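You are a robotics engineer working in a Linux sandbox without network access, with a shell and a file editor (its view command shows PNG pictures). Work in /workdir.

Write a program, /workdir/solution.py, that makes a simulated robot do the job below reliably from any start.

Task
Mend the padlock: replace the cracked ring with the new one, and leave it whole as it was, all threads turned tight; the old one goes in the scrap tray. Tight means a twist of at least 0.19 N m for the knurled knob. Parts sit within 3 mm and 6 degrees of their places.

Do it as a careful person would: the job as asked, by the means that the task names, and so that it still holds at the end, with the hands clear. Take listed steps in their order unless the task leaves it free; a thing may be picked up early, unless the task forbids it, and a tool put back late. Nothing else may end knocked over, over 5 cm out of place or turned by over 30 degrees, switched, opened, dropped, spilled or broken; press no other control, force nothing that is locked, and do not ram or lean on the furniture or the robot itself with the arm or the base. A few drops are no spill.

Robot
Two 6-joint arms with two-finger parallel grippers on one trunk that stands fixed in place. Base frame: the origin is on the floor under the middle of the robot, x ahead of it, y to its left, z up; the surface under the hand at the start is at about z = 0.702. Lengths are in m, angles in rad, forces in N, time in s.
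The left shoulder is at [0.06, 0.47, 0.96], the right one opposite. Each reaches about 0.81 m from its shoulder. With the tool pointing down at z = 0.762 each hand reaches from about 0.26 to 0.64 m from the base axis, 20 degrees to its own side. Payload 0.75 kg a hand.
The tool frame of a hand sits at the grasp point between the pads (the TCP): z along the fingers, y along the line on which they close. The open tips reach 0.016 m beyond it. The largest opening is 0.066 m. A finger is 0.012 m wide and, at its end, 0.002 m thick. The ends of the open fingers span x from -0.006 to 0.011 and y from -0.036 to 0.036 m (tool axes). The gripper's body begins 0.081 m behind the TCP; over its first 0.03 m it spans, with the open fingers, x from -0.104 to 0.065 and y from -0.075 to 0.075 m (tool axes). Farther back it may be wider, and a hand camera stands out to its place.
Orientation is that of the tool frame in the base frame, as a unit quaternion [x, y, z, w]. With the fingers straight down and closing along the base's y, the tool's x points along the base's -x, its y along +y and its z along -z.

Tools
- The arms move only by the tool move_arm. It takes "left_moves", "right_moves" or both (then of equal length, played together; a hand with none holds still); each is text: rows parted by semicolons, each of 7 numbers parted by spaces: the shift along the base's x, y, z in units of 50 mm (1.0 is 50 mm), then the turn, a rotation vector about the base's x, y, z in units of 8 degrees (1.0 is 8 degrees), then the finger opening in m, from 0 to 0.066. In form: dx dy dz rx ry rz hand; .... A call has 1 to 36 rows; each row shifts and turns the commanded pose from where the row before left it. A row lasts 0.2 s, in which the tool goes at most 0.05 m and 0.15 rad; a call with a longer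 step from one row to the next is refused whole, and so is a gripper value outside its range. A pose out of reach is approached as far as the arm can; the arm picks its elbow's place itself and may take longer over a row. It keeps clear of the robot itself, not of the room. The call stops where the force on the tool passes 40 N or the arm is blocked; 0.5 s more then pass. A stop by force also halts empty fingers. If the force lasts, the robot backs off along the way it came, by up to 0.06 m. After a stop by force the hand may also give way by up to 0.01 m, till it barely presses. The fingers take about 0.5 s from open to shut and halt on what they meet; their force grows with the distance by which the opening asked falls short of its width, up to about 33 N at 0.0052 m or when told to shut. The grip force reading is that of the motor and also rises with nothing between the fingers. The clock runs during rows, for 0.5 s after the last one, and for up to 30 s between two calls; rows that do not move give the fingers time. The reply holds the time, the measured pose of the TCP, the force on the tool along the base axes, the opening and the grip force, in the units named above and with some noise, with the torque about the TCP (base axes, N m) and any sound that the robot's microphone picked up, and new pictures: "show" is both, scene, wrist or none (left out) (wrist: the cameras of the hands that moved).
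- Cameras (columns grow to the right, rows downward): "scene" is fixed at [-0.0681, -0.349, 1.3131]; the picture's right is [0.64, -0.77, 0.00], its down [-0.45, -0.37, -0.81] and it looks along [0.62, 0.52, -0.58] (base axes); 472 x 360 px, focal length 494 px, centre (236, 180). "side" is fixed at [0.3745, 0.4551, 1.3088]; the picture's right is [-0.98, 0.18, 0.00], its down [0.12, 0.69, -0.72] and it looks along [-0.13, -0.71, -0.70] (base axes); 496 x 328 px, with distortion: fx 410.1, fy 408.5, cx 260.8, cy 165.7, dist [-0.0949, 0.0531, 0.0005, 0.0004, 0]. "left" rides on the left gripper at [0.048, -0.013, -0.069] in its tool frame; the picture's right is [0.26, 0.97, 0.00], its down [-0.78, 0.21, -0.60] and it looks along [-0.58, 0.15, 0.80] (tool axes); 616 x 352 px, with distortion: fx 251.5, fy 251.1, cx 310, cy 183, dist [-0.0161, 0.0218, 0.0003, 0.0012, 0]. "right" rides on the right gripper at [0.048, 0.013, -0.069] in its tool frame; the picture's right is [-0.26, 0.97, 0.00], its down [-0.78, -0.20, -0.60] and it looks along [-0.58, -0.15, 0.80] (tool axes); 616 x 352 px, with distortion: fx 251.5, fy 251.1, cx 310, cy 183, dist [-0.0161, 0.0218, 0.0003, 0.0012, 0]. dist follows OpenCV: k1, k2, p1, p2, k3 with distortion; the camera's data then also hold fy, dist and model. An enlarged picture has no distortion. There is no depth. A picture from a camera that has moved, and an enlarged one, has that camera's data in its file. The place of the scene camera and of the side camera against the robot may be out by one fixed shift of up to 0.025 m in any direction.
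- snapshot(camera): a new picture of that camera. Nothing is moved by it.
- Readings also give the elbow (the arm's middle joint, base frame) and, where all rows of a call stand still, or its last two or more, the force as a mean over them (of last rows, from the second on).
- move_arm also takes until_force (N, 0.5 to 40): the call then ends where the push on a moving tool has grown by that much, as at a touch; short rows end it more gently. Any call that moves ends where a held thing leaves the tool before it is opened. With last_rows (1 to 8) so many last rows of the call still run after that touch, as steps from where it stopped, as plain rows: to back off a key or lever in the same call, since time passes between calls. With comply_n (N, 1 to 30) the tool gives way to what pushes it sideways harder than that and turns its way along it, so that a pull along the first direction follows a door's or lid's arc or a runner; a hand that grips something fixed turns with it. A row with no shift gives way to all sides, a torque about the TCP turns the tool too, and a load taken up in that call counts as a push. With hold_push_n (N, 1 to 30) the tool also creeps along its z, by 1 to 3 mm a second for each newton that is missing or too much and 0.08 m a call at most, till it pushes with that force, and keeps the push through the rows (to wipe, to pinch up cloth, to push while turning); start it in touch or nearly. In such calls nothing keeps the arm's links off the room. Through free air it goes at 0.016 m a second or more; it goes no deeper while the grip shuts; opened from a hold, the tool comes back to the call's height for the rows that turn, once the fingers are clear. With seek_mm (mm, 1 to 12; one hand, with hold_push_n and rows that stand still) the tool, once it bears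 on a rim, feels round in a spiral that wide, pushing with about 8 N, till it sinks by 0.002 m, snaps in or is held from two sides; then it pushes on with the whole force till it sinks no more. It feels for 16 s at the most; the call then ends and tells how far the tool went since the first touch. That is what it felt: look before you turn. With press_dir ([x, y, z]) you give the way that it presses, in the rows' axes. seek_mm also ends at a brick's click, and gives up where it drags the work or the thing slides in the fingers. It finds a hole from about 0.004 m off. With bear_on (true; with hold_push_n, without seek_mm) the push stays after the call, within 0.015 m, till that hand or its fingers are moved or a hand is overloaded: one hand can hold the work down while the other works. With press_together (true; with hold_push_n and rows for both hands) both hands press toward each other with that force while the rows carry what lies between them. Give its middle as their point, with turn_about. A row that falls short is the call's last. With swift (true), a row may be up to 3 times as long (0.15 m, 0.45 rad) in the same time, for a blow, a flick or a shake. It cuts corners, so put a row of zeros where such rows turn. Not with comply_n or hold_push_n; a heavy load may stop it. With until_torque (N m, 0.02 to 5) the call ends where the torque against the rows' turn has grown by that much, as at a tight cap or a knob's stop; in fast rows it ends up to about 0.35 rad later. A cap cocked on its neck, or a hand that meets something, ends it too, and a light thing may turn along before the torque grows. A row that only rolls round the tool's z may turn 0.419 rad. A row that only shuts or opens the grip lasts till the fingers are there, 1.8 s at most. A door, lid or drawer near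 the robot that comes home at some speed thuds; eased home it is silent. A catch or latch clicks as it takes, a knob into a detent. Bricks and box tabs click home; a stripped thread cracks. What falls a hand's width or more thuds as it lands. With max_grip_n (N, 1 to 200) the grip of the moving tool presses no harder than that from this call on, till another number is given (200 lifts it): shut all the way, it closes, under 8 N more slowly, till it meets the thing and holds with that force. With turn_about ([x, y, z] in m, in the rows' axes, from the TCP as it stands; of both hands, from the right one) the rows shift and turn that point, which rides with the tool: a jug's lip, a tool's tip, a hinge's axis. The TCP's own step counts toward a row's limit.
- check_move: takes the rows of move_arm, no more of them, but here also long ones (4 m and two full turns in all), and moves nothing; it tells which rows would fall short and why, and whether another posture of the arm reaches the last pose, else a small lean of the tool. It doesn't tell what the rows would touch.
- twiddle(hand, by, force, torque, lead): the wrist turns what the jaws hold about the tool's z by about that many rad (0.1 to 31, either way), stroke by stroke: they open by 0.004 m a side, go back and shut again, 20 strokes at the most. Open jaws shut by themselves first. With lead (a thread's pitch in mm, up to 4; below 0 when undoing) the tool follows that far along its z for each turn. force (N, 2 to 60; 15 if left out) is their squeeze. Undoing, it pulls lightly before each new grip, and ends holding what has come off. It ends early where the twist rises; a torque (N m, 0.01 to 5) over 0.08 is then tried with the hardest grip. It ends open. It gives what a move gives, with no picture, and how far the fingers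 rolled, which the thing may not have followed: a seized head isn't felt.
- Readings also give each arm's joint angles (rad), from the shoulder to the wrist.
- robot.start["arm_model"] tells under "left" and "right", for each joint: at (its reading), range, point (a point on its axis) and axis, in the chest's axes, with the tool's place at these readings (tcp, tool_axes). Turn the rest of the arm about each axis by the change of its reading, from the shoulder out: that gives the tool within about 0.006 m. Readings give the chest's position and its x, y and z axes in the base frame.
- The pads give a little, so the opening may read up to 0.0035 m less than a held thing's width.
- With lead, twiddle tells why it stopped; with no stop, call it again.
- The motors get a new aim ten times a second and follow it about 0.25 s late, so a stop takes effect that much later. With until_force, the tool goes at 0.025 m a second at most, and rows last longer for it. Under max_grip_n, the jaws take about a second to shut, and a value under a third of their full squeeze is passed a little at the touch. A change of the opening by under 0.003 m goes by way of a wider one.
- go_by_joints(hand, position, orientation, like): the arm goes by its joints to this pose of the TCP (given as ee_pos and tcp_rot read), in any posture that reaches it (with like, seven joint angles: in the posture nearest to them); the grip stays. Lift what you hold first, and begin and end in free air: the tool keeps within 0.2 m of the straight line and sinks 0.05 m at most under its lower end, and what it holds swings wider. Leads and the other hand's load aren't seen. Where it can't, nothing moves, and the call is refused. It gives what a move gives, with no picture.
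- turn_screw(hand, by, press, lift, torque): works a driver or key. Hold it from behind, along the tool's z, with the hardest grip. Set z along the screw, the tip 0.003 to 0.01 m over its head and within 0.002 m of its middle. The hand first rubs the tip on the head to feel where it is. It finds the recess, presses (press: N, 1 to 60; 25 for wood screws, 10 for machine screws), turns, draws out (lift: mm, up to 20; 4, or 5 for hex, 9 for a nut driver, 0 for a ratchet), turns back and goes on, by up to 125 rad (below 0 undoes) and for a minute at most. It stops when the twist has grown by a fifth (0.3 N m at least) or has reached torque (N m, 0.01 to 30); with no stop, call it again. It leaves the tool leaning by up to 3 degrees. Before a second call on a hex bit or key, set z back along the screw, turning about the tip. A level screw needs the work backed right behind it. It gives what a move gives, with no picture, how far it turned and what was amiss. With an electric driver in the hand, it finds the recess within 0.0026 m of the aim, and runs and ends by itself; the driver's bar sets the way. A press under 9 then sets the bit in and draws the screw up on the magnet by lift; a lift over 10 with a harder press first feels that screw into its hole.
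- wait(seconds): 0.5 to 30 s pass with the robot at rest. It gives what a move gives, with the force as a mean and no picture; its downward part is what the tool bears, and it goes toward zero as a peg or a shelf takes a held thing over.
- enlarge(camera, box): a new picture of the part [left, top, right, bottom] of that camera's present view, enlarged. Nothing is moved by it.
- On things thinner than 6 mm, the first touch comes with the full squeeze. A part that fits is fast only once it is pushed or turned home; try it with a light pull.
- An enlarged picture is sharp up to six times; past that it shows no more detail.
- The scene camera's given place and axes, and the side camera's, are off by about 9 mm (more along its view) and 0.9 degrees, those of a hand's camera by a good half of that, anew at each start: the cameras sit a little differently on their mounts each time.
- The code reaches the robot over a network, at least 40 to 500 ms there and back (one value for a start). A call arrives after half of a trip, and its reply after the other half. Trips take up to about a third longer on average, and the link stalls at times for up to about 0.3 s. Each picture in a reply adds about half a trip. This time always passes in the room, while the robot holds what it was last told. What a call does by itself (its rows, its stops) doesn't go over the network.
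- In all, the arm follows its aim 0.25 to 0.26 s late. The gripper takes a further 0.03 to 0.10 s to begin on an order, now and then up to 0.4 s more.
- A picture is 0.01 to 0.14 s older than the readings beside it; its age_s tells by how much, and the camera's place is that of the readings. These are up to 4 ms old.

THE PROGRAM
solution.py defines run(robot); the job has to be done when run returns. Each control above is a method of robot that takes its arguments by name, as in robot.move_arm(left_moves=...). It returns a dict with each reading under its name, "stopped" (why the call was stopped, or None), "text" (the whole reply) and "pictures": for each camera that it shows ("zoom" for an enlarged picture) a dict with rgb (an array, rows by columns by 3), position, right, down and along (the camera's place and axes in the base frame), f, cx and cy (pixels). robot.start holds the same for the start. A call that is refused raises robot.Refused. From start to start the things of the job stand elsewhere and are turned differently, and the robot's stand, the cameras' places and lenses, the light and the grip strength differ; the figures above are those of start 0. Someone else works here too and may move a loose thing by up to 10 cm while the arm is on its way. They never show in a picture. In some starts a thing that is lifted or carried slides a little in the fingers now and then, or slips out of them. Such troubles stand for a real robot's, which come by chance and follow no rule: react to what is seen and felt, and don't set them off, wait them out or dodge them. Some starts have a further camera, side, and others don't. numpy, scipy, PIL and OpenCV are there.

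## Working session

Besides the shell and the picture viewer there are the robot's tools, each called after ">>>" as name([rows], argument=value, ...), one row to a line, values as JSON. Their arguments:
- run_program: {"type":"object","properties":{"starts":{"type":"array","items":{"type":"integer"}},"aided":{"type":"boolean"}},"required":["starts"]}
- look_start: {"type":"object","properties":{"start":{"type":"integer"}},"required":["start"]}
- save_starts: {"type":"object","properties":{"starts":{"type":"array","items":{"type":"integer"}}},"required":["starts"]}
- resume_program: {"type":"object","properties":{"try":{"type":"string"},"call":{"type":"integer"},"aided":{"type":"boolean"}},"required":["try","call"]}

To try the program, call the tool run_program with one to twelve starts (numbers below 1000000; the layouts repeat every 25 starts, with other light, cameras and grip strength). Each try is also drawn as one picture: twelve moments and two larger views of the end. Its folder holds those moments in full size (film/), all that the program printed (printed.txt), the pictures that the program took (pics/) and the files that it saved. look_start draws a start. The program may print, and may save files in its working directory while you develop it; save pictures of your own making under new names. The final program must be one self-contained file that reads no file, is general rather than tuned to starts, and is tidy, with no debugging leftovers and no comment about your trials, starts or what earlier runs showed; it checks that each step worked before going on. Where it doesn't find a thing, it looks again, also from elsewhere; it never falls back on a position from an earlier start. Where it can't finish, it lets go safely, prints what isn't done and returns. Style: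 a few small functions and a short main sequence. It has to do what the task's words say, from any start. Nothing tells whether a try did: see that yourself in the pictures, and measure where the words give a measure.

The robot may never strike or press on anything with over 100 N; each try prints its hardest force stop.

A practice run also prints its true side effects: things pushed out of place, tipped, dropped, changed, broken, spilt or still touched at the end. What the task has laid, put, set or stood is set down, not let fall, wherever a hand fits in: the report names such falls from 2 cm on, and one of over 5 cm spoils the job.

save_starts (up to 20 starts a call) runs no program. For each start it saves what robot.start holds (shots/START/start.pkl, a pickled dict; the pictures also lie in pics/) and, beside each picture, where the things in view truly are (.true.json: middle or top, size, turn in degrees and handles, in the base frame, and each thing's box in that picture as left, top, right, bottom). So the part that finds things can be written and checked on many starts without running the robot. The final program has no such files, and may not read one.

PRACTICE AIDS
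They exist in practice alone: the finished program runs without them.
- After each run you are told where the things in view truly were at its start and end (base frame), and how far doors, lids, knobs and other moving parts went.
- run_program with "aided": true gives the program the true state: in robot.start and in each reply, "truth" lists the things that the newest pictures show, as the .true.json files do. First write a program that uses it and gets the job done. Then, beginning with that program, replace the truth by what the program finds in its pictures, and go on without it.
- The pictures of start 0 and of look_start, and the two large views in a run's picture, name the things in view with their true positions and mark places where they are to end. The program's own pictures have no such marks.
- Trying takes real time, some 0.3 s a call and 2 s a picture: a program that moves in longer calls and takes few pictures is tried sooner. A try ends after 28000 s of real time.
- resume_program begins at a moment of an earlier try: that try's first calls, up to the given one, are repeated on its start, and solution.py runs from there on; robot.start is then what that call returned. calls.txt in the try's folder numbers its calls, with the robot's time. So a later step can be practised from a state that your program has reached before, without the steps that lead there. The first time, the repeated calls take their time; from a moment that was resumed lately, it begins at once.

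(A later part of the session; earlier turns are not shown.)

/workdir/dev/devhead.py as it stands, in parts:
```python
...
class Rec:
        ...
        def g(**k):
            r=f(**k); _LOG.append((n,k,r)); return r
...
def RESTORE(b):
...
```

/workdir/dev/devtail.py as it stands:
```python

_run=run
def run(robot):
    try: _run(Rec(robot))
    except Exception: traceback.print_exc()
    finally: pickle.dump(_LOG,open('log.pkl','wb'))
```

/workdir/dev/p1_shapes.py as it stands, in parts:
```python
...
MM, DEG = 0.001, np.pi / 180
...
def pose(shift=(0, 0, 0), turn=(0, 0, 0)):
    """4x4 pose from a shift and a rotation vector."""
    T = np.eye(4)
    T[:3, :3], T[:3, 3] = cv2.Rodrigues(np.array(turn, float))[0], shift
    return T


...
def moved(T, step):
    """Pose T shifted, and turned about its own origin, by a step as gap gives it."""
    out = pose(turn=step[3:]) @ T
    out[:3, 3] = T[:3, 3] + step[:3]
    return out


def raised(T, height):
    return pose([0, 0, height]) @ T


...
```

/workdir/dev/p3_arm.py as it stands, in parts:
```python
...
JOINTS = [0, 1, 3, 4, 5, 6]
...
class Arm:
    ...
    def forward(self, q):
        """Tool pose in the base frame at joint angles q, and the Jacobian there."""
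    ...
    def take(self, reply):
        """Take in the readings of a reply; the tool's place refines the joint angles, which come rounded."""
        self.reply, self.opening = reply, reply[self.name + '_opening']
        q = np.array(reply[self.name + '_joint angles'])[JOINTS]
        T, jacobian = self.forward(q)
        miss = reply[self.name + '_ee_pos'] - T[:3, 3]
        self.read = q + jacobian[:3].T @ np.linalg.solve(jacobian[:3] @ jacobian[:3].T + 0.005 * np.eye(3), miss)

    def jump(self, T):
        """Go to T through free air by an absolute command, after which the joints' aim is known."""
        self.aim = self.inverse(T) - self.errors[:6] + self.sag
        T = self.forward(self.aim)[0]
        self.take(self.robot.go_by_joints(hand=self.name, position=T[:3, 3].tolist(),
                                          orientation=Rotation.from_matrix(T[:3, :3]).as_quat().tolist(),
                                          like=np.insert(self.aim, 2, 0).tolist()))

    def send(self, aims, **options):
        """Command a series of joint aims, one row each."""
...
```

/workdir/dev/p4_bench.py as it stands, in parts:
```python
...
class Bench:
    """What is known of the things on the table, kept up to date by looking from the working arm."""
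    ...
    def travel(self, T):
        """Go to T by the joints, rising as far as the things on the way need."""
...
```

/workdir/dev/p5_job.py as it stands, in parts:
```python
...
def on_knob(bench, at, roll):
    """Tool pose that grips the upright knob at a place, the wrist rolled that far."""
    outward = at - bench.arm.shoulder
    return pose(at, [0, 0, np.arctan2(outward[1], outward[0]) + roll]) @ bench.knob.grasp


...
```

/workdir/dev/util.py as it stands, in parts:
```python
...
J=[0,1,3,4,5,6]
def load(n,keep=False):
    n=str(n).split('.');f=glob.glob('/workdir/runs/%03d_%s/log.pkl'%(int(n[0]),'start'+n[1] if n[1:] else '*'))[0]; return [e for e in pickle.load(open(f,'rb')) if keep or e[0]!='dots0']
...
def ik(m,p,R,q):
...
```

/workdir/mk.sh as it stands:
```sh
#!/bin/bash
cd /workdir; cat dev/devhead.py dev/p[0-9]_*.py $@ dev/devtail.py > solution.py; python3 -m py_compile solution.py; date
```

```bash
cd /workdir && cat > dev/c3.py <<'E'
import sys;sys.path.insert(0,'/workdir/dev')
from off import *
def commanded(L):
    out=[];T=None
    for n,k,r in L[1:]:
        if n=='go_by_joints': T=np.eye(4);T[:3,3]=k['position'];T[:3,:3]=Rot.from_quat(k['orientation']).as_matrix();h=k['hand']
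        elif n=='move_arm' and T is not None:
            for row in k[h+'_moves'].split(';'): T=moved(T,np.array(row.split(),float)[:6]*([.05]*3+[8*DEG]*3))
        else: continue
        out.append((T.copy(),np.array(r[h+'_joint angles'])[J],r))
        if r['stopped']: T=None;out.pop()
    return out
if __name__=='__main__':
    L=load('14.20');C=commanded(L);m=L[0][2]['arm_model']['left']
    for name,lo,hi,js in(('radial',1,36,(2,4)),('pitch',71,116,(2,4)),('yaw',161,206,(3,4,5)),('side',251,291,(3,4))):
        P=[];Q=[]
        for T,q,r in C[lo:hi]:
            v=Rot.from_matrix(T[:3,:3]).as_rotvec()
            P.append(ik(m,T[:3,3].round(3),Rot.from_rotvec(v.round(2)).as_matrix(),q));Q.append(q)
        P=np.array(P);Q=np.array(Q);print(name,Rot.from_matrix(C[lo][0][:3,:3]).as_rotvec(),C[lo][0][:3,3])
        for j in js:
            print(' p',J[j],' '.join('%3d'%v for v in np.round((P[:,j]-Q[0,j])*1e3)));print(' q',J[j],' '.join('%3d'%v for v in np.round((Q[:,j]-Q[0,j])*1e3)))
E
python dev/c3.py
```

```text
radial [ 1.2292  2.8481 -0.0029] [0.4798 0.0447 0.8665]
 p 3 -20 -20 -20 -20  -4  -4  -4  -4  -4  12  12  12  12  12  26  26  26  26  26  41  41  41  41  41  54  54  54  54  54  67  67  67  67  67  80
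 q 3   0  -2  -2  -2  -2  -4  -4  -2   0   0  15  15  17  17  17  36  38  38  38  40  40  40  40  49  49  70  70  71  71  71  71  87  89  89  89
 p 5   4   4   4   4  -4  -4  -4  -4  -4 -12 -12 -12 -12 -12 -19 -19 -19 -19 -19 -26 -26 -26 -26 -26 -33 -33 -33 -33 -33 -39 -39 -39 -39 -39 -45
 q 5   0   0   0   0   0   0   0  -3  -3  -3 -12 -12 -12 -12 -12 -22 -22 -22 -22 -22 -22 -22 -22 -28 -28 -38 -38 -38 -38 -38 -38 -47 -47 -47 -47
pitch [ 1.229   2.8477 -0.0032] [0.4799 0.0446 0.8665]
 p 3  -2  -2  -2  -2  -2  -2  -2  46  46  46  46  46  46  46  46  46  46  46  46  46  46  46  61  61  61  61  61  61  61  61  61  92  92  92  92  92  92  92  92  92  92  92  92 101 101
 q 3   0   0   0   0   0  18  18  18  18  19  19  39  39  39  39  39  39  39  39  39  39  39  39  39  65  67  67  67  67  70  72  72  72  72  65  65  63  63  96  96  96  98  98  98  98
 p 5  -3  -3  -3  -3  -3  -3  -3 -38 -38 -38 -38 -38 -38 -38 -38 -38 -38 -38 -38 -38 -38 -38 -49 -49 -49 -49 -49 -49 -49 -49 -49 -73 -73 -73 -73 -73 -73 -73 -73 -73 -73 -73 -73 -80 -80
 q 5   0   0   0   0   2 -19 -19 -19 -19 -19 -19 -28 -28 -28 -28 -28 -28 -28 -29 -29 -29 -29 -29 -29 -50 -50 -50 -50 -49 -50 -52 -52 -52 -52 -45 -45 -45 -45 -75 -75 -75 -75 -75 -75 -73
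yaw [ 1.2277  2.8487 -0.0029] [0.4799 0.0446 0.8665]
 p 4   0   0  -2  -2  -2  -2  -2  -2  -2  -4  -4   0   0   0   0   0  -2  -2  -2  -2  -2  -2  -2  -3  -3  -3  -3   0   0   0  -1  -1  -1  -1  -1  -1  -1  -3  -3  -3  -3  -3  -3  -3  -1
 q 4   0   0   0   0   0   0   0   0   0   0   0   0   0   0   0   0   0   0   0   0   0   2   2   2   2   2   2   2   2   2   2   2   2   2   2   2   2   2   2  -3  -3  -3  -2  -2  -2
 p 5   4   4  -8  -8  -8  -8  -8  -8  -8 -20 -20   8   8   8   8   8  -4  -4  -4  -4  -4  -4  -4 -15 -15 -15 -15  13  13  13   2   2   2   2   2   2   2 -10 -10 -10 -10 -10 -10 -10   7
 q 5   0   0   0   0   0  -7  -7  -7  -7  -8  -8  -8  -8  -8  -8  -8  -8  -5  -5 -12 -12 -12  -3  -3  -3  -3  -3  -3  -1  -1  -1  -1  -1   7   6   6   6   6   6  -1   6   6   6   6  -7
 p 6  -1  -1   6   6   6   6   6   6   6  12  12  13  13  13  13  13  20  20  20  20  20  20  20  27  27  27  27  28  28  28  34  34  34  34  34  34  34  41  41  41  41  41  41  41  48
 q 6   0   0   0   0   0   3   3   3   3   3   3   3   3   3   3   5   5  16  16  16  16  16  16  16  16  16  16  16  28  28  28  28  28  28  28  28  28  28  28  40  40  40  40  43  43
side [ 1.2292  2.8483 -0.0036] [0.4799 0.0446 0.8665]
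 p 4   0   0   6   6   6   6   6   6   6   6   6   6   6   6   6   6  12  12  12  12  12  12  12  12  12  12  12  12  12  12  18  18  18  18  18  18  18  18  18  18
 q 4   0   0   0   0   0   0   0   0   0   0   0   0   0   0   9   9   9   9   9   9   9   9   9   9   9   9   9   9   9   9   9   9  16  16  16  16  16  16  16  16
 p 5  -2  -2 -10 -10 -10 -10 -10 -10 -10 -10 -10 -10 -10 -10 -10 -10 -18 -18 -18 -18 -18 -18 -18 -18 -18 -18 -18 -18 -18 -18 -25 -25 -25 -25 -25 -25 -25 -25 -25 -25
 q 5   0   0   0   0   1   1   1   1   3   0   0   0   0   0  -7  -7  -7  -7  -7  -7  -7  -7 -20 -20 -20 -11 -13 -13 -13 -13 -13 -13 -20 -13 -13 -13 -13 -18 -18 -18
```

```bash
cd /workdir && cat > dev/x3.py <<'E'
def run(robot):
    b=Bench(robot);RESTORE(b);a=b.arm
    b.travel(raised(on_knob(b,b.knob.pose[:3,3],0),0.05));a.jump(a.tool)
    a0=a.aim.copy();f=open('out.txt','w')
    def go(q):
        a.aim=q;T=a.forward(q)[0]
        a.take(robot.go_by_joints(hand=a.name,position=T[:3,3].tolist(),orientation=Rotation.from_matrix(T[:3,:3]).as_quat().tolist(),like=np.insert(q,2,0).tolist()))
    for name,g in(('joints',go),('plain',lambda q:a.send([q])),('comply',lambda q:a.send([q],comply_n=30)),('swift',lambda q:a.send([q],swift=True)),('until',lambda q:a.send([q],until_force=40)),('zeros',lambda q:a.send([q]*3))):
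        go(a0.copy());Q=[]
        try:
            for k in [1,2,3,4,5,4,3,2,1,0,1,2,3,4,5]:
                g(a0+[0,0,0,0,0,.03*k]);Q.append(a.read-a.aim)
        except Exception as e: print(e,file=f)
        print(name,file=f)
        for j in (1,2,3,4,5): print(JOINTS[j],':',' '.join('%3d'%v for v in np.round(np.array(Q+[a0*0])[:-1,j]*1e3)),file=f)
    f.close()
E
./mk.sh dev/x3.py
```

```text
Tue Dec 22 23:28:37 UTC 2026
```

>>> resume_program(try="010_start20", call=7, aided=true)

```text
start 20: the program ran to its end; ended at 105 s after 98 calls; force stops 0; side effects: none; picture: runs/015_start20/film.png
truly, at the start (base frame, m): letter ring middle [0.475, 0.05, 0.73], turned -90.0 degrees; letter ring middle [0.475, 0.05, 0.742], turned -90.0 degrees; letter ring middle [0.475, 0.05, 0.754], turned -90.0 degrees; new ring middle [0.482, 0.226, 0.715], turned -139.0 degrees; end plate middle [0.494, 0.05, 0.777], turned -90.0 degrees; knurled knob middle [0.475, 0.05, 0.792], turned -90.0 degrees; cracked ring middle [0.475, 0.05, 0.766], turned -90.0 degrees; scrap top [0.475, -0.065, 0.716], turned -90.0 degrees; padlock frame middle [0.494, 0.05, 0.751], turned -90.0 degrees; mending board middle [0.475, 0.05, 0.711], turned -90.0 degrees; scrap tray middle [0.475, -0.065, 0.723], turned -90.0 degrees
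truly, at the end (base frame, m): letter ring middle [0.475, 0.05, 0.73], turned -90.0 degrees; letter ring middle [0.475, 0.05, 0.742], turned -90.0 degrees; letter ring middle [0.475, 0.05, 0.754], turned -90.0 degrees; new ring middle [0.482, 0.226, 0.715], turned -139.0 degrees; end plate middle [0.494, 0.05, 0.777], turned -90.0 degrees; knurled knob middle [0.475, 0.05, 0.792], turned -90.0 degrees; cracked ring middle [0.475, 0.05, 0.766], turned -90.0 degrees; scrap top [0.475, -0.065, 0.716], turned -90.0 degrees; padlock frame middle [0.494, 0.05, 0.751], turned -90.0 degrees; mending board middle [0.475, 0.05, 0.711], turned -90.0 degrees; scrap tray middle [0.475, -0.065, 0.723], turned -90.0 degrees; striped rag middle [0.87, 0.17, 0.956], its own corners [[0.837, 0.352, 0.942], [0.798, 0.044, 0.942], [0.966, 0.057, 0.942], [0.984, 0.244, 0.942]], 60% lying open; large screwdriver middle [0.841, -0.085, 0.955], turned 96.0 degrees
```

```bash
cd /workdir && cat runs/015_start20/out.txt
```

```text
joints
1 :  24  25  24  24  24  24  24  24  24  24  24  24  24  24  24
3 :   4   0   5   0   8   3  12   5  11  11  -1   1   5   0   8
4 :  -1  -1  -1  -1  -1  -1   0   1   2   2   2   2   1   2   1
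5 :   2   9   0   9  -2   8  -7   7  -7  -7  12  10   0   9  -4
6 :  -5  -7  -9  -8 -10   8   7   5  11   6  -7  -9  -7  -6  -8
plain
1 :  24  24  24  24  24  24  24  24  24  24  24  24  24  24  24
3 :  23  -1  -7  -5   9   9  11   9   9   7   3   7   3   7   3
4 :   0   0  -1  -1   0   0   0   0   0   1   1   1   1   1   1
5 :  -6   9  11   7   2   0  -5  -1  -5  -1   8  -3   7  -3   7
6 :  -3  -5  -6  -9  -8  10  10   7   4   6  -5  -7  -9  -9  -8
comply
1 :  23  24  24  24  24  24  24  23  23  23  23  23  23  23  23
3 :  25  20  20  -7  -7  -6  16   7  24  11   3   8   3   8   6
4 :   0  -1  -1  -2  -1   0   0   2   2   1   1   1   2   1   1
5 : -11 -10  -5  14  13   8  -9   5  -8  -4   8  -2   8  -3  -1
6 :  -7  -4  -7  -8 -10   8   7   7   5   6  -5  -7  -9 -11 -10
swift
1 :  23  23  23  23  23  23  23  23  22  23  23  23  23  23  22
3 :  10  27  -7   3   5  13  10  13  13  12  29  29  17   6   8
4 :  -2  -2  -2  -2  -2  -2  -1   0   0   0   0  -1  -2  -3  -3
5 :   2 -10  17   4   8  -5   1  -7   3  -2 -11 -10  -1   2   1
6 :  -3  -9  -7  -8 -10  10   5   5   4   9 -10  -5  -9  -9 -12
until
1 :  23  23  22  23  22  22  22  22  22  22  22  22  21  22  22
3 :  20   5  27  21  19  19  19   2  11  13  18  12  11   6   9
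4 :   0   0   0   0  -2  -2  -2  -2  -1  -1   0   0   0   0   0
5 :  -3   6  -9  -8  -6  -2  -2   7   6  -4  -9  -4  -6   5   0
6 :  -5  -5  -6  -4  -6   6   8   7   7   6  -5  -5  -7  -9  -8
zeros
1 :  28  28  27  27  28  28  28  28  27  27  27  26  27  26  26
3 : -16 -11 -10  -1   7   7  -8   6  24  17   5  18   8   8   8
4 :   2   1   1   1   1   1   1   1   1   1   0  -1  -1  -1  -1
5 :  19  12  10   8  -3   4  15   0  -7  -3   0  -1   2   1   1
6 :  -7 -11 -11 -11 -12   6   7   7   2   4  -7  -5  -6  -8 -10
```

```bash
cd /workdir && cat mk.sh && cat dev/devhead.py dev/p1_shapes.py dev/p2_vision.py
```

```text
#!/bin/bash
cd /workdir; cat dev/devhead.py dev/p[0-9]_*.py $@ dev/devtail.py > solution.py; python3 -m py_compile solution.py; date
import pickle, traceback
_LOG=[]
class Rec:
    def __init__(s,robot):
        s.robot=robot; s.start=robot.start; s.Refused=robot.Refused; s.resumed=robot.start['time']>1
        if s.resumed: s.start=pickle.load(open('/workdir/runs/%s/log.pkl'%open('/workdir/dev/resume.txt').read().split()[0],'rb'))[0][2]
        _LOG.append(('start',{},s.start))
    def __getattr__(s,n):
        f=getattr(s.robot,n)
        def g(**k):
            r=f(**k); _LOG.append((n,k,r)); return r
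        return g
def NOTE(n,**k): _LOG.append(('note',k,{'text':n}))
def DEBUG(pic,pixels,good): _LOG.append(('dots',dict(pixels=pixels.astype('f'),good=good),{'text':''}))
def TRUTH(name):
    for n,k,r in _LOG[::-1]:
        for t in r.get('truth') or []:
            if t['name']==name: return t
_SKIP=[]
def _plain(d): return {k:v for k,v in d.items() if k not in('robot','lens','reply','shape','grasps','grasp','seat','arms','arm','things','knob','plate','old','new','tray','survey','views')}
def SAVE(b,step,thing):
    import copy
    views=[(T,dict(p.__dict__,bodies=[([x for x in _SHAPES()].index(s),P,m) for s,P,m in p.bodies])) for T,p in getattr(b,'views',[])]
    _LOG.append(('dots0',dict(views=views,**copy.deepcopy(dict(step=(step.__name__,thing.name),bench=_plain(b.__dict__),arm=b.arm.name,arms=[_plain(a.__dict__) for a in b.arms],things=[_plain(t.__dict__) for t in b.things]))),{'text':''}))
def _SHAPES(): return [BOARD,POCKET,TRAY,RING,PLATE,KNOB]+TRAY_WALLS+FRAME+FINGERS+KNUCKLES
def RESTORE(b):
    if not b.robot.resumed: return False
    run,call=open('/workdir/dev/resume.txt').read().split();c=0;S=None
    L=pickle.load(open('/workdir/runs/%s/log.pkl'%run,'rb'));c=L[0][1].get('first',0)
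    for n,k,r in L[1:]:
        if n not in('note','dots','dots0'): c+=1
        if n=='dots0' and c==int(call): S=k
    _LOG[0][1]['first']=int(call)
    b.__dict__.update(S['bench']);b.arm=[a for a in b.arms if a.name==S['arm']][0]
    for o,d in zip(b.arms+b.things,S['arms']+S['things']): o.__dict__.update(d)
    b.views=[]
    for T,d in S['views']:
        p=Picture.__new__(Picture);p.__dict__.update(d);p.bodies=[(_SHAPES()[i],P,m) for i,P,m in d['bodies']];b.views.append((T,p))
    _SKIP.append(S['step']);return True
def SKIP(step,thing):
    if _SKIP and _SKIP[0]==(step.__name__,thing.name): _SKIP.clear()
    return bool(_SKIP)
"""Mend the letter padlock: knob off, end plate off, change the top ring, end plate on, knob on and tight.

Unless said otherwise, poses are in the board's frame: the origin on its top under the spindle, x toward the pin."""
import functools

import cv2
import numpy as np
from numpy.linalg import inv, norm
from scipy.spatial import ConvexHull
from scipy.spatial.transform import Rotation

MM, DEG = 0.001, np.pi / 180
OPEN = 0.066


class Trouble(Exception):
    """A step did not work."""


# ---------------------------------------------------------------- poses and shapes

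def pose(shift=(0, 0, 0), turn=(0, 0, 0)):
    """4x4 pose from a shift and a rotation vector."""
    T = np.eye(4)
    T[:3, :3], T[:3, 3] = cv2.Rodrigues(np.array(turn, float))[0], shift
    return T


def carry(T, points):
    return np.asarray(points) @ T[:3, :3].T + T[:3, 3]


def gap(a, b):
    """Shift and rotation vector that lead from pose a to pose b."""
    return np.r_[b[:3, 3] - a[:3, 3], Rotation.from_matrix(b[:3, :3] @ a[:3, :3].T).as_rotvec()]


def moved(T, step):
    """Pose T shifted, and turned about its own origin, by a step as gap gives it."""
    out = pose(turn=step[3:]) @ T
    out[:3, 3] = T[:3, 3] + step[:3]
    return out


def raised(T, height):
    return pose([0, 0, height]) @ T


def spun(angle):
    return pose(turn=[0, 0, angle])


def pitched(angle):
    return pose(turn=[0, angle, 0])


def lean(T):
    return np.arccos(np.clip(T[..., 2, 2], -1, 1))


def spread(*sigmas):
    return np.diag(np.square(sigmas))


def ramp(value, low, high):
    return np.clip((value - low) / (high - low), 0, 1)


def loop(x0, x1, half, radius, z):
    """Outline of a rectangle with rounded corners at height z; sizes in mm."""
    corners = [(x1 - radius, half - radius), (x0 + radius, half - radius),
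               (x0 + radius, radius - half), (x1 - radius, radius - half)]
    return np.array([[x + radius * np.cos(a), y + radius * np.sin(a), z] for k, (x, y) in enumerate(corners)
                     for a in np.linspace(k, k + 1, 11) * np.pi / 2]) * MM


def circle(radius, z, x=0):
    return loop(x - radius, x + radius, radius, radius, z)


TINTS = {
    'wood': lambda r, g, b: np.maximum(ramp(r - b, 25, 45) * ramp(g - b - .3 * (r - b), 0, 8) * ramp(g / r, 1.1, 1.03)
                                       * ramp(b / r, .17, .3), ramp(np.minimum(r, g), 185, 205)),
    'brass': lambda r, g, b: ramp(r, 35, 60) * ramp(g / r, .4, .5) * ramp(g / r, 1.05, .95) * ramp(b / r, .36, .24),
    'blue': lambda r, g, b: ramp(b / g, 1.15, 1.4) * ramp(b / r, 1.05, 1.4),
    'green': lambda r, g, b: ramp(g / r, 1.1, 1.4) * ramp(g / b, 1.1, 1.35),
    'red': lambda r, g, b: ramp(r / g, 1.2, 1.45) * ramp(g - b - .3 * (r - b), 4, -4),
    'dark': lambda r, g, b: ramp(r, 110, 60),
    'any': lambda r, g, b: 0 * r + .5,
}


class Shape:
    """A convex body. Rims are further edges, each with +1 on a face that looks up or -1 on one that looks down.

    Its outline is looked for only above the given z; on a body with two faces, above means toward the camera."""

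    def __init__(self, tint, layers, rims=(), above=-1.0):
        self.tint, self.points, self.rims, self.above = tint, np.vstack(layers), rims, above
        self.planes = np.unique(ConvexHull(self.points).equations.round(6), axis=0)
        self.size = np.ptp(self.points, axis=0)

    def beyond(self, T, points):
        """How far each point lies outside each face of the body at pose T."""
        return carry(inv(T), points) @ self.planes[:, :3].T + self.planes[:, 3]


def distance(points, bodies):
    """Distance of each point from the nearest of the bodies, each a shape with its pose."""
    return np.min([shape.beyond(T, points).max(axis=-1) for shape, T, *_ in bodies], axis=0)


def box(xs, ys, zs):
    return Shape('any', [[[x * MM, y * MM, z * MM] for x in xs for y in ys for z in zs]])


BOARD = Shape('wood', [loop(-85, 85, 170, 0, z) for z in (-10, 0)])
BOARD_TOP = Shape('wood', [BOARD.points], [(loop(-18.5, 56.6, 18.5, 0, 9.5), 1)], above=-0.1 * MM)
POCKET = box((-36, 73), (-36, 36), (0, 9.5))
GROUND = [(shape, np.eye(4)) for shape in (POCKET, BOARD, box((-900, 900), (-900, 900), (-200, -10)))]
TRAY = Shape('red', [loop(-42.5, 42.5, 37.5, 5, z) for z in (-11, 11)])
TRAY_WALLS = [box((39.5 * s, 42.5 * s), (-37.5, 37.5), (-11, 11)) for s in (1, -1)] + [
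    box((-42.5, 42.5), (34.5 * s, 37.5 * s), (-11, 11)) for s in (1, -1)] + [box((-42.5, 42.5), (-37.5, 37.5), (-11, -7))]
STUD_TOP = 79 * MM
FRAME = [Shape('brass', [loop(-17.8, 55.8, 17.8, 11.4, z) for z in (9.5, 12)], above=11 * MM),
         Shape('any', [circle(17.7, 12), circle(17.7, 46.8), circle(16.5, 48)], above=13 * MM),
         Shape('any', [circle(6, z, 44) for z in (12, 61)], above=13 * MM),
         Shape('any', [circle(2.9, z, 44) for z in (61, 69)], above=62 * MM),
         Shape('any', [circle(6, z) for z in (48, 61)], above=49 * MM),
         Shape('any', [circle(3.8, 61), circle(3.8, 77.7), circle(2.7, 79)], above=62 * MM)]
RING = Shape('blue', [circle(r, z * s) for r, z in ((17.7, 4.8), (16.5, 6)) for s in (1, -1)],
             [(circle(r, 4.8 * s)[::way], s) for r, way in ((7.2, 1), (17.7, -1)) for s in (1, -1)], 4 * MM)
PLATE = Shape('brass', [loop(-36.8, 36.8, 17.8, 11.4, z) for z in (-4, 4)],
              [(circle(4.4, 4 * s, x), s) for x in (25, -19) for s in (1, -1)])
KNOB = Shape('any', [circle(8.5, -11), circle(13, -3), circle(13, 8), circle(10.8, 11)],
             [(circle(10.8, 11)[::-1], 1), (circle(8.5, -11)[::-1], -1)], -4 * MM)
FINGERS = [Shape('dark', [np.array([[9, -.08, 16], [9, 1.6, 16], [-1.05, -.08, 16], [-1.05, 1.6, 16], [18.75, 4.5, -34],
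                                    [18.75, 23.75, -34], [-17.8, 4.5, -34], [-30, 24, -34]]) * [MM, s * MM, MM]],
                 above=-6 * MM) for s in (1, -1)]
KNUCKLES = [Shape('dark', [[[x * MM, s * y * MM, z * MM] for y in (3, 26) for x, z in
                            ((19, -32), (28, -38), (31, -47), (27, -80), (-36, -80), (-36, -40))]]) for s in (1, -1)]


# ---------------------------------------------------------------- pictures

class Picture:
    """An undistorted picture with its camera's pose and the bodies (shape, pose, margin) that stand in its view."""

    def __init__(self, data):
        rgb, self.f, self.bodies = data['rgb'], data['f'], []
        self.centre, self.size = np.array([data['cx'], data['cy']]) - 0.5, np.array(rgb.shape[1::-1])
        if 'dist' in data:
            lens = np.array([[self.f, 0, self.centre[0]], [0, self.f, self.centre[1]], [0, 0, 1]])
            rgb = cv2.undistort(rgb, lens, np.array(data['dist']))
        self.rgb = cv2.GaussianBlur(rgb.astype(np.float32), (0, 0), 0.6)
        axes = np.array([data['right'], data['down'], data['along']]).T
        self.pose = pose(data['position'], Rotation.from_matrix(axes).as_rotvec())

    def project(self, points):
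        seen = carry(inv(self.pose), points)
        return seen[..., :2] / np.maximum(seen[..., 2:], 2 * MM) * self.f + self.centre

    def colours(self, pixels):
        pixels = np.clip(pixels, 0, self.size - 1).astype(np.float32)
        return cv2.remap(self.rgb, pixels, None, cv2.INTER_LINEAR)

    def sees(self, points, more=()):
        """Whether the points are in the picture with no body before them."""
        seen = (abs(self.project(points) - self.size / 2) < self.size / 2 - 3).all(axis=-1)
        for shape, T, margin in [*self.bodies, *more]:
            eye = shape.beyond(T, self.pose[:3, 3])
            closing = eye - shape.beyond(T, points[seen]) + 1e-12
            crossing = (eye - margin) / closing
            enters = np.where(closing > 0, crossing, 0).max(axis=-1, initial=0)
            seen[seen] = enters > np.where(closing < 0, crossing, 1).min(axis=-1, initial=1)
        return seen


def tinted(name, colours):
    return TINTS[name](*np.moveaxis(colours + 4, -1, 0))


def trace(pic, T, path, side=1):
    """Points every few pixels round a closed path on a thing at pose T, with their normals in the picture."""
    path = np.vstack([path, path[0]])
    steps = np.diff(pic.project(carry(T, path)), axis=0)
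    run = np.r_[0, np.cumsum(np.minimum(norm(steps, axis=1), 900) + 1e-9)]
    at = np.arange(0.5, run[-1], min(4, run[-1] / 24 + 0.1))
    normals = steps[np.searchsorted(run, at) - 1] @ [[0, -side], [side, 0]]
    return np.array([np.interp(at, run, c) for c in path.T]).T, normals / (norm(normals, axis=1)[:, None] + 1e-12)


def outline(pic, T, shape):
    """Points on the silhouette and the facing rims of a shape at pose T, with normals that lead out of it."""
    order = cv2.convexHull(pic.project(carry(T, shape.points)).astype(np.float32), returnPoints=False)[:, 0]
    eye = (inv(T) @ pic.pose)[:3, 3]
    pieces = [trace(pic, T, shape.points[order])]
    pieces += [trace(pic, T, rim, up) for rim, up in shape.rims if (eye[2] - rim[0, 2]) * up > 0]
    points, normals = (np.vstack(column) for column in zip(*pieces))
    face = round(eye[2] / norm(eye)) if len(shape.rims) > 1 else 1
    keep = (points[:, 2] * face > shape.above) | (face == 0)
    return carry(T, points[keep]), normals[keep]


def edges(pic, tint, pixels, normals, reach):
    """Offsets along the normals of the best edge within reach (pixels), and whether there is one."""
    along = np.arange(-reach - 2, reach + 2.1, 0.5)
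    lines = pixels[:, None] + along[:, None] * normals[:, None]
    across = (normals @ [[0, 1], [-1, 0]])[:, None]
    colour = sum(pic.colours(lines + k * across) for k in (-1, 0, 1)) / 3
    slope, inside = norm(colour[:, 5:-3] - colour[:, 3:-5], axis=2), tinted(tint, colour)
    peak = (slope >= np.roll(slope, 1, 1)) & (slope >= np.roll(slope, -1, 1)) & (slope > 6)
    peak[:, [0, -1]] = False
    near = np.exp(-(along[4:-4] / reach) ** 2)
    score = peak * np.sqrt(slope) * near * (0.1 + inside[:, :-8]) * (1.4 - inside[:, 8:])
    row, best = np.arange(len(score)), np.maximum(score.argmax(axis=1), 1)
    a, b, c = (slope[row, best + k] for k in (-1, 0, 1))
    return along[4 + best] + np.clip(0.25 * (a - c) / (a - 2 * b + c - 1e-6), -.5, .5), score.max(axis=1) > 0


def sightings(pic, pieces, reach):
    """Visible outline points of shapes at their poses, with normals, the offsets of their edges and which have one."""
    rows = [np.zeros((0, 7))]
    for shape, T in pieces:
        points, normals = outline(pic, T, shape)
        keep = pic.sees(points, [(other, at, 0.3 * MM) for other, at in pieces if other is not shape])
        if keep.any():
            found = edges(pic, shape.tint, pic.project(points[keep]), normals[keep], reach)
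            rows.append(np.column_stack([points[keep], normals[keep], *found]))
    rows = np.vstack(rows)
    return rows[:, :3], rows[:, 3:5], rows[:, 5], rows[:, 6] > 0


def fit(pic, pieces, T, doubt, reach, step=np.zeros(6)):
    """Fit a thing (shapes with their poses on it) to the picture's edges. T and the covariance doubt are the guess.

    Gives the step from T in the thing's own frame, the covariance that is left and the share of its outline found."""
    left, share, grain = doubt, 0.0, max(1, pic.f / 400)
    for reach in grain * np.geomspace(reach, 2.5, 2 + int(2 * np.log(reach / 2.5))):
        now = T @ pose(step[:3], step[3:])
        points, normals, offset, found = sightings(pic, [(shape, now @ at) for shape, at in pieces], reach)
        if len(points) < 12:
            return step, doubt, 0.0
        pixels = pic.project(points)
        nudges = [T @ pose(s[:3], s[3:]) @ inv(now) for s in step + 1e-5 * np.eye(6)]
        slopes = np.array([((pic.project(carry(n, points)) - pixels) * normals).sum(1) for n in nudges]).T / 1e-5
        wanted = offset + slopes @ step
        for width in reach * np.array([1, .6, .4, .3, .3]):
            weight = found / (1 + ((wanted - slopes @ step) / width) ** 2) ** 2 / (0.8 + reach / 8) ** 2
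            left = inv(inv(doubt) + slopes.T @ (slopes * weight[:, None]))
            step = left @ slopes.T @ (weight * wanted)
        good = found & (abs(wanted - slopes @ step) < 1.2 * grain)
        share = good.sum() / (len(good) + 5)
    DEBUG(pic, pixels, good)  #dev
    return step, left, share


def square(half, cell):
    """Points of a level grid round the origin."""
    count = int(half / cell)
    return np.mgrid[-count:count + 1, -count:count + 1, :1][..., 0].transpose(1, 2, 0) * cell


def match(pics, shape, centre, half, turns):
    """Level pose within half of the centre at which the shape's tint stands out best, and a score of up to 1."""
    def mean(area):
        sums = [cv2.filter2D(layer, -1, area / area.sum())[near] for layer in (votes, views)]
        return sums[0] / (sums[1] + 0.5)

    cell, rim, radius = shape.size[0] / 60 + MM, shape.size[1] / 6, norm(shape.size[:2]) / 2
    grid, around = square(half + radius + rim, cell) + centre, square(radius + rim, cell)
    near, top = abs(grid - centre).max(axis=-1) < half, grid + [0, 0, shape.points[:, 2].max()]
    votes, views = 0.0, 0.0
    for pic in pics:
        colours, seen = pic.colours(pic.project(top)), pic.sees(top)
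        load = tinted('red', colours) + 3 * tinted('brass', colours) if shape is BOARD else 0
        votes, views = votes + (2 * tinted(shape.tint, colours) + load - 1) * seen, views + seen
    best = []
    for turn in turns:
        out = shape.beyond(raised(spun(turn), MM), around).max(axis=-1)
        score = (mean(out < 0) - mean((out >= 0) & (out < rim))) / 2
        best.append((score.max(), pose(grid[near][score.argmax()], [0, 0, turn])))
    return max(best, key=lambda found: found[0])


def read_letters(pic, T):
    """The pose T of a ring, turned so that the letters A to H run upright from its x axis; None if they can't be read."""
    def strokes(band):
        return cv2.GaussianBlur(band, (0, 0), 1) - cv2.blur(np.tile(band, 3), (21, 1))[:, 360:720]

    def likeness(flip, turn):
        wanted = np.roll(np.rot90(letters, 2 * flip), turn, 1) * seen
        return (shown * wanted).sum() / (norm(shown) * norm(wanted) + 1e-6)

    angle, z = np.meshgrid(np.arange(360) * DEG, np.linspace(4.1, -4.1, 28) * MM)
    outward = np.dstack([np.cos(angle), np.sin(angle), 0 * z])
    points = carry(T, outward * RING.size[0] / 2 + z[..., None] * [0, 0, 1])
    rays = pic.pose[:3, 3] - points
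    seen = pic.sees(points) & ((outward @ T[:3, :3].T * rays).sum(axis=2) > 0.15 * norm(rays, axis=2))
    letters = np.zeros(z.shape, np.float32)
    for k, letter in enumerate('ABCDEFGH'):
        cv2.putText(letters, letter, (45 * k + 11, 24), cv2.FONT_HERSHEY_SIMPLEX, 1, 1, 4)
    letters, shown = strokes(letters), strokes(pic.colours(pic.project(points))[..., 1]) * seen
    score, flip, turn = max((likeness(flip, turn), flip, turn) for flip in (0, 1) for turn in range(360))
    NOTE('letters', score=float(score), flip=flip, turn=turn, seen=seen.mean())  #dev
    return T @ spun(turn * DEG) @ pose(turn=[flip * np.pi, 0, 0]) if score > 0.6 and seen.mean() > 0.2 else None


def locate(pic, shape, tries):
    """Share of the outline found and pose of the best fit; each try is a pose, the axes of its doubt, and the doubt."""
    fits = []
    for x, y in (0, 0), (1, 0), (-1, 0), (.5, 1), (-.5, 1), (.5, -1), (-.5, -1):
        for T, axes, doubt in tries:
            about = pose(T[:3, 3] - axes[:3, 3]) @ axes
            step, _, share = fit(pic, [(shape, inv(about) @ T)], about, doubt, 10, np.r_[x, y, 0, 0, 0, 0] * 6 * MM)
            fits.append((share, about @ pose(step[:3], step[3:]) @ inv(about) @ T))
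            if share > 0.8:
                return fits[-1]
    return max(fits, key=lambda found: found[0])
```

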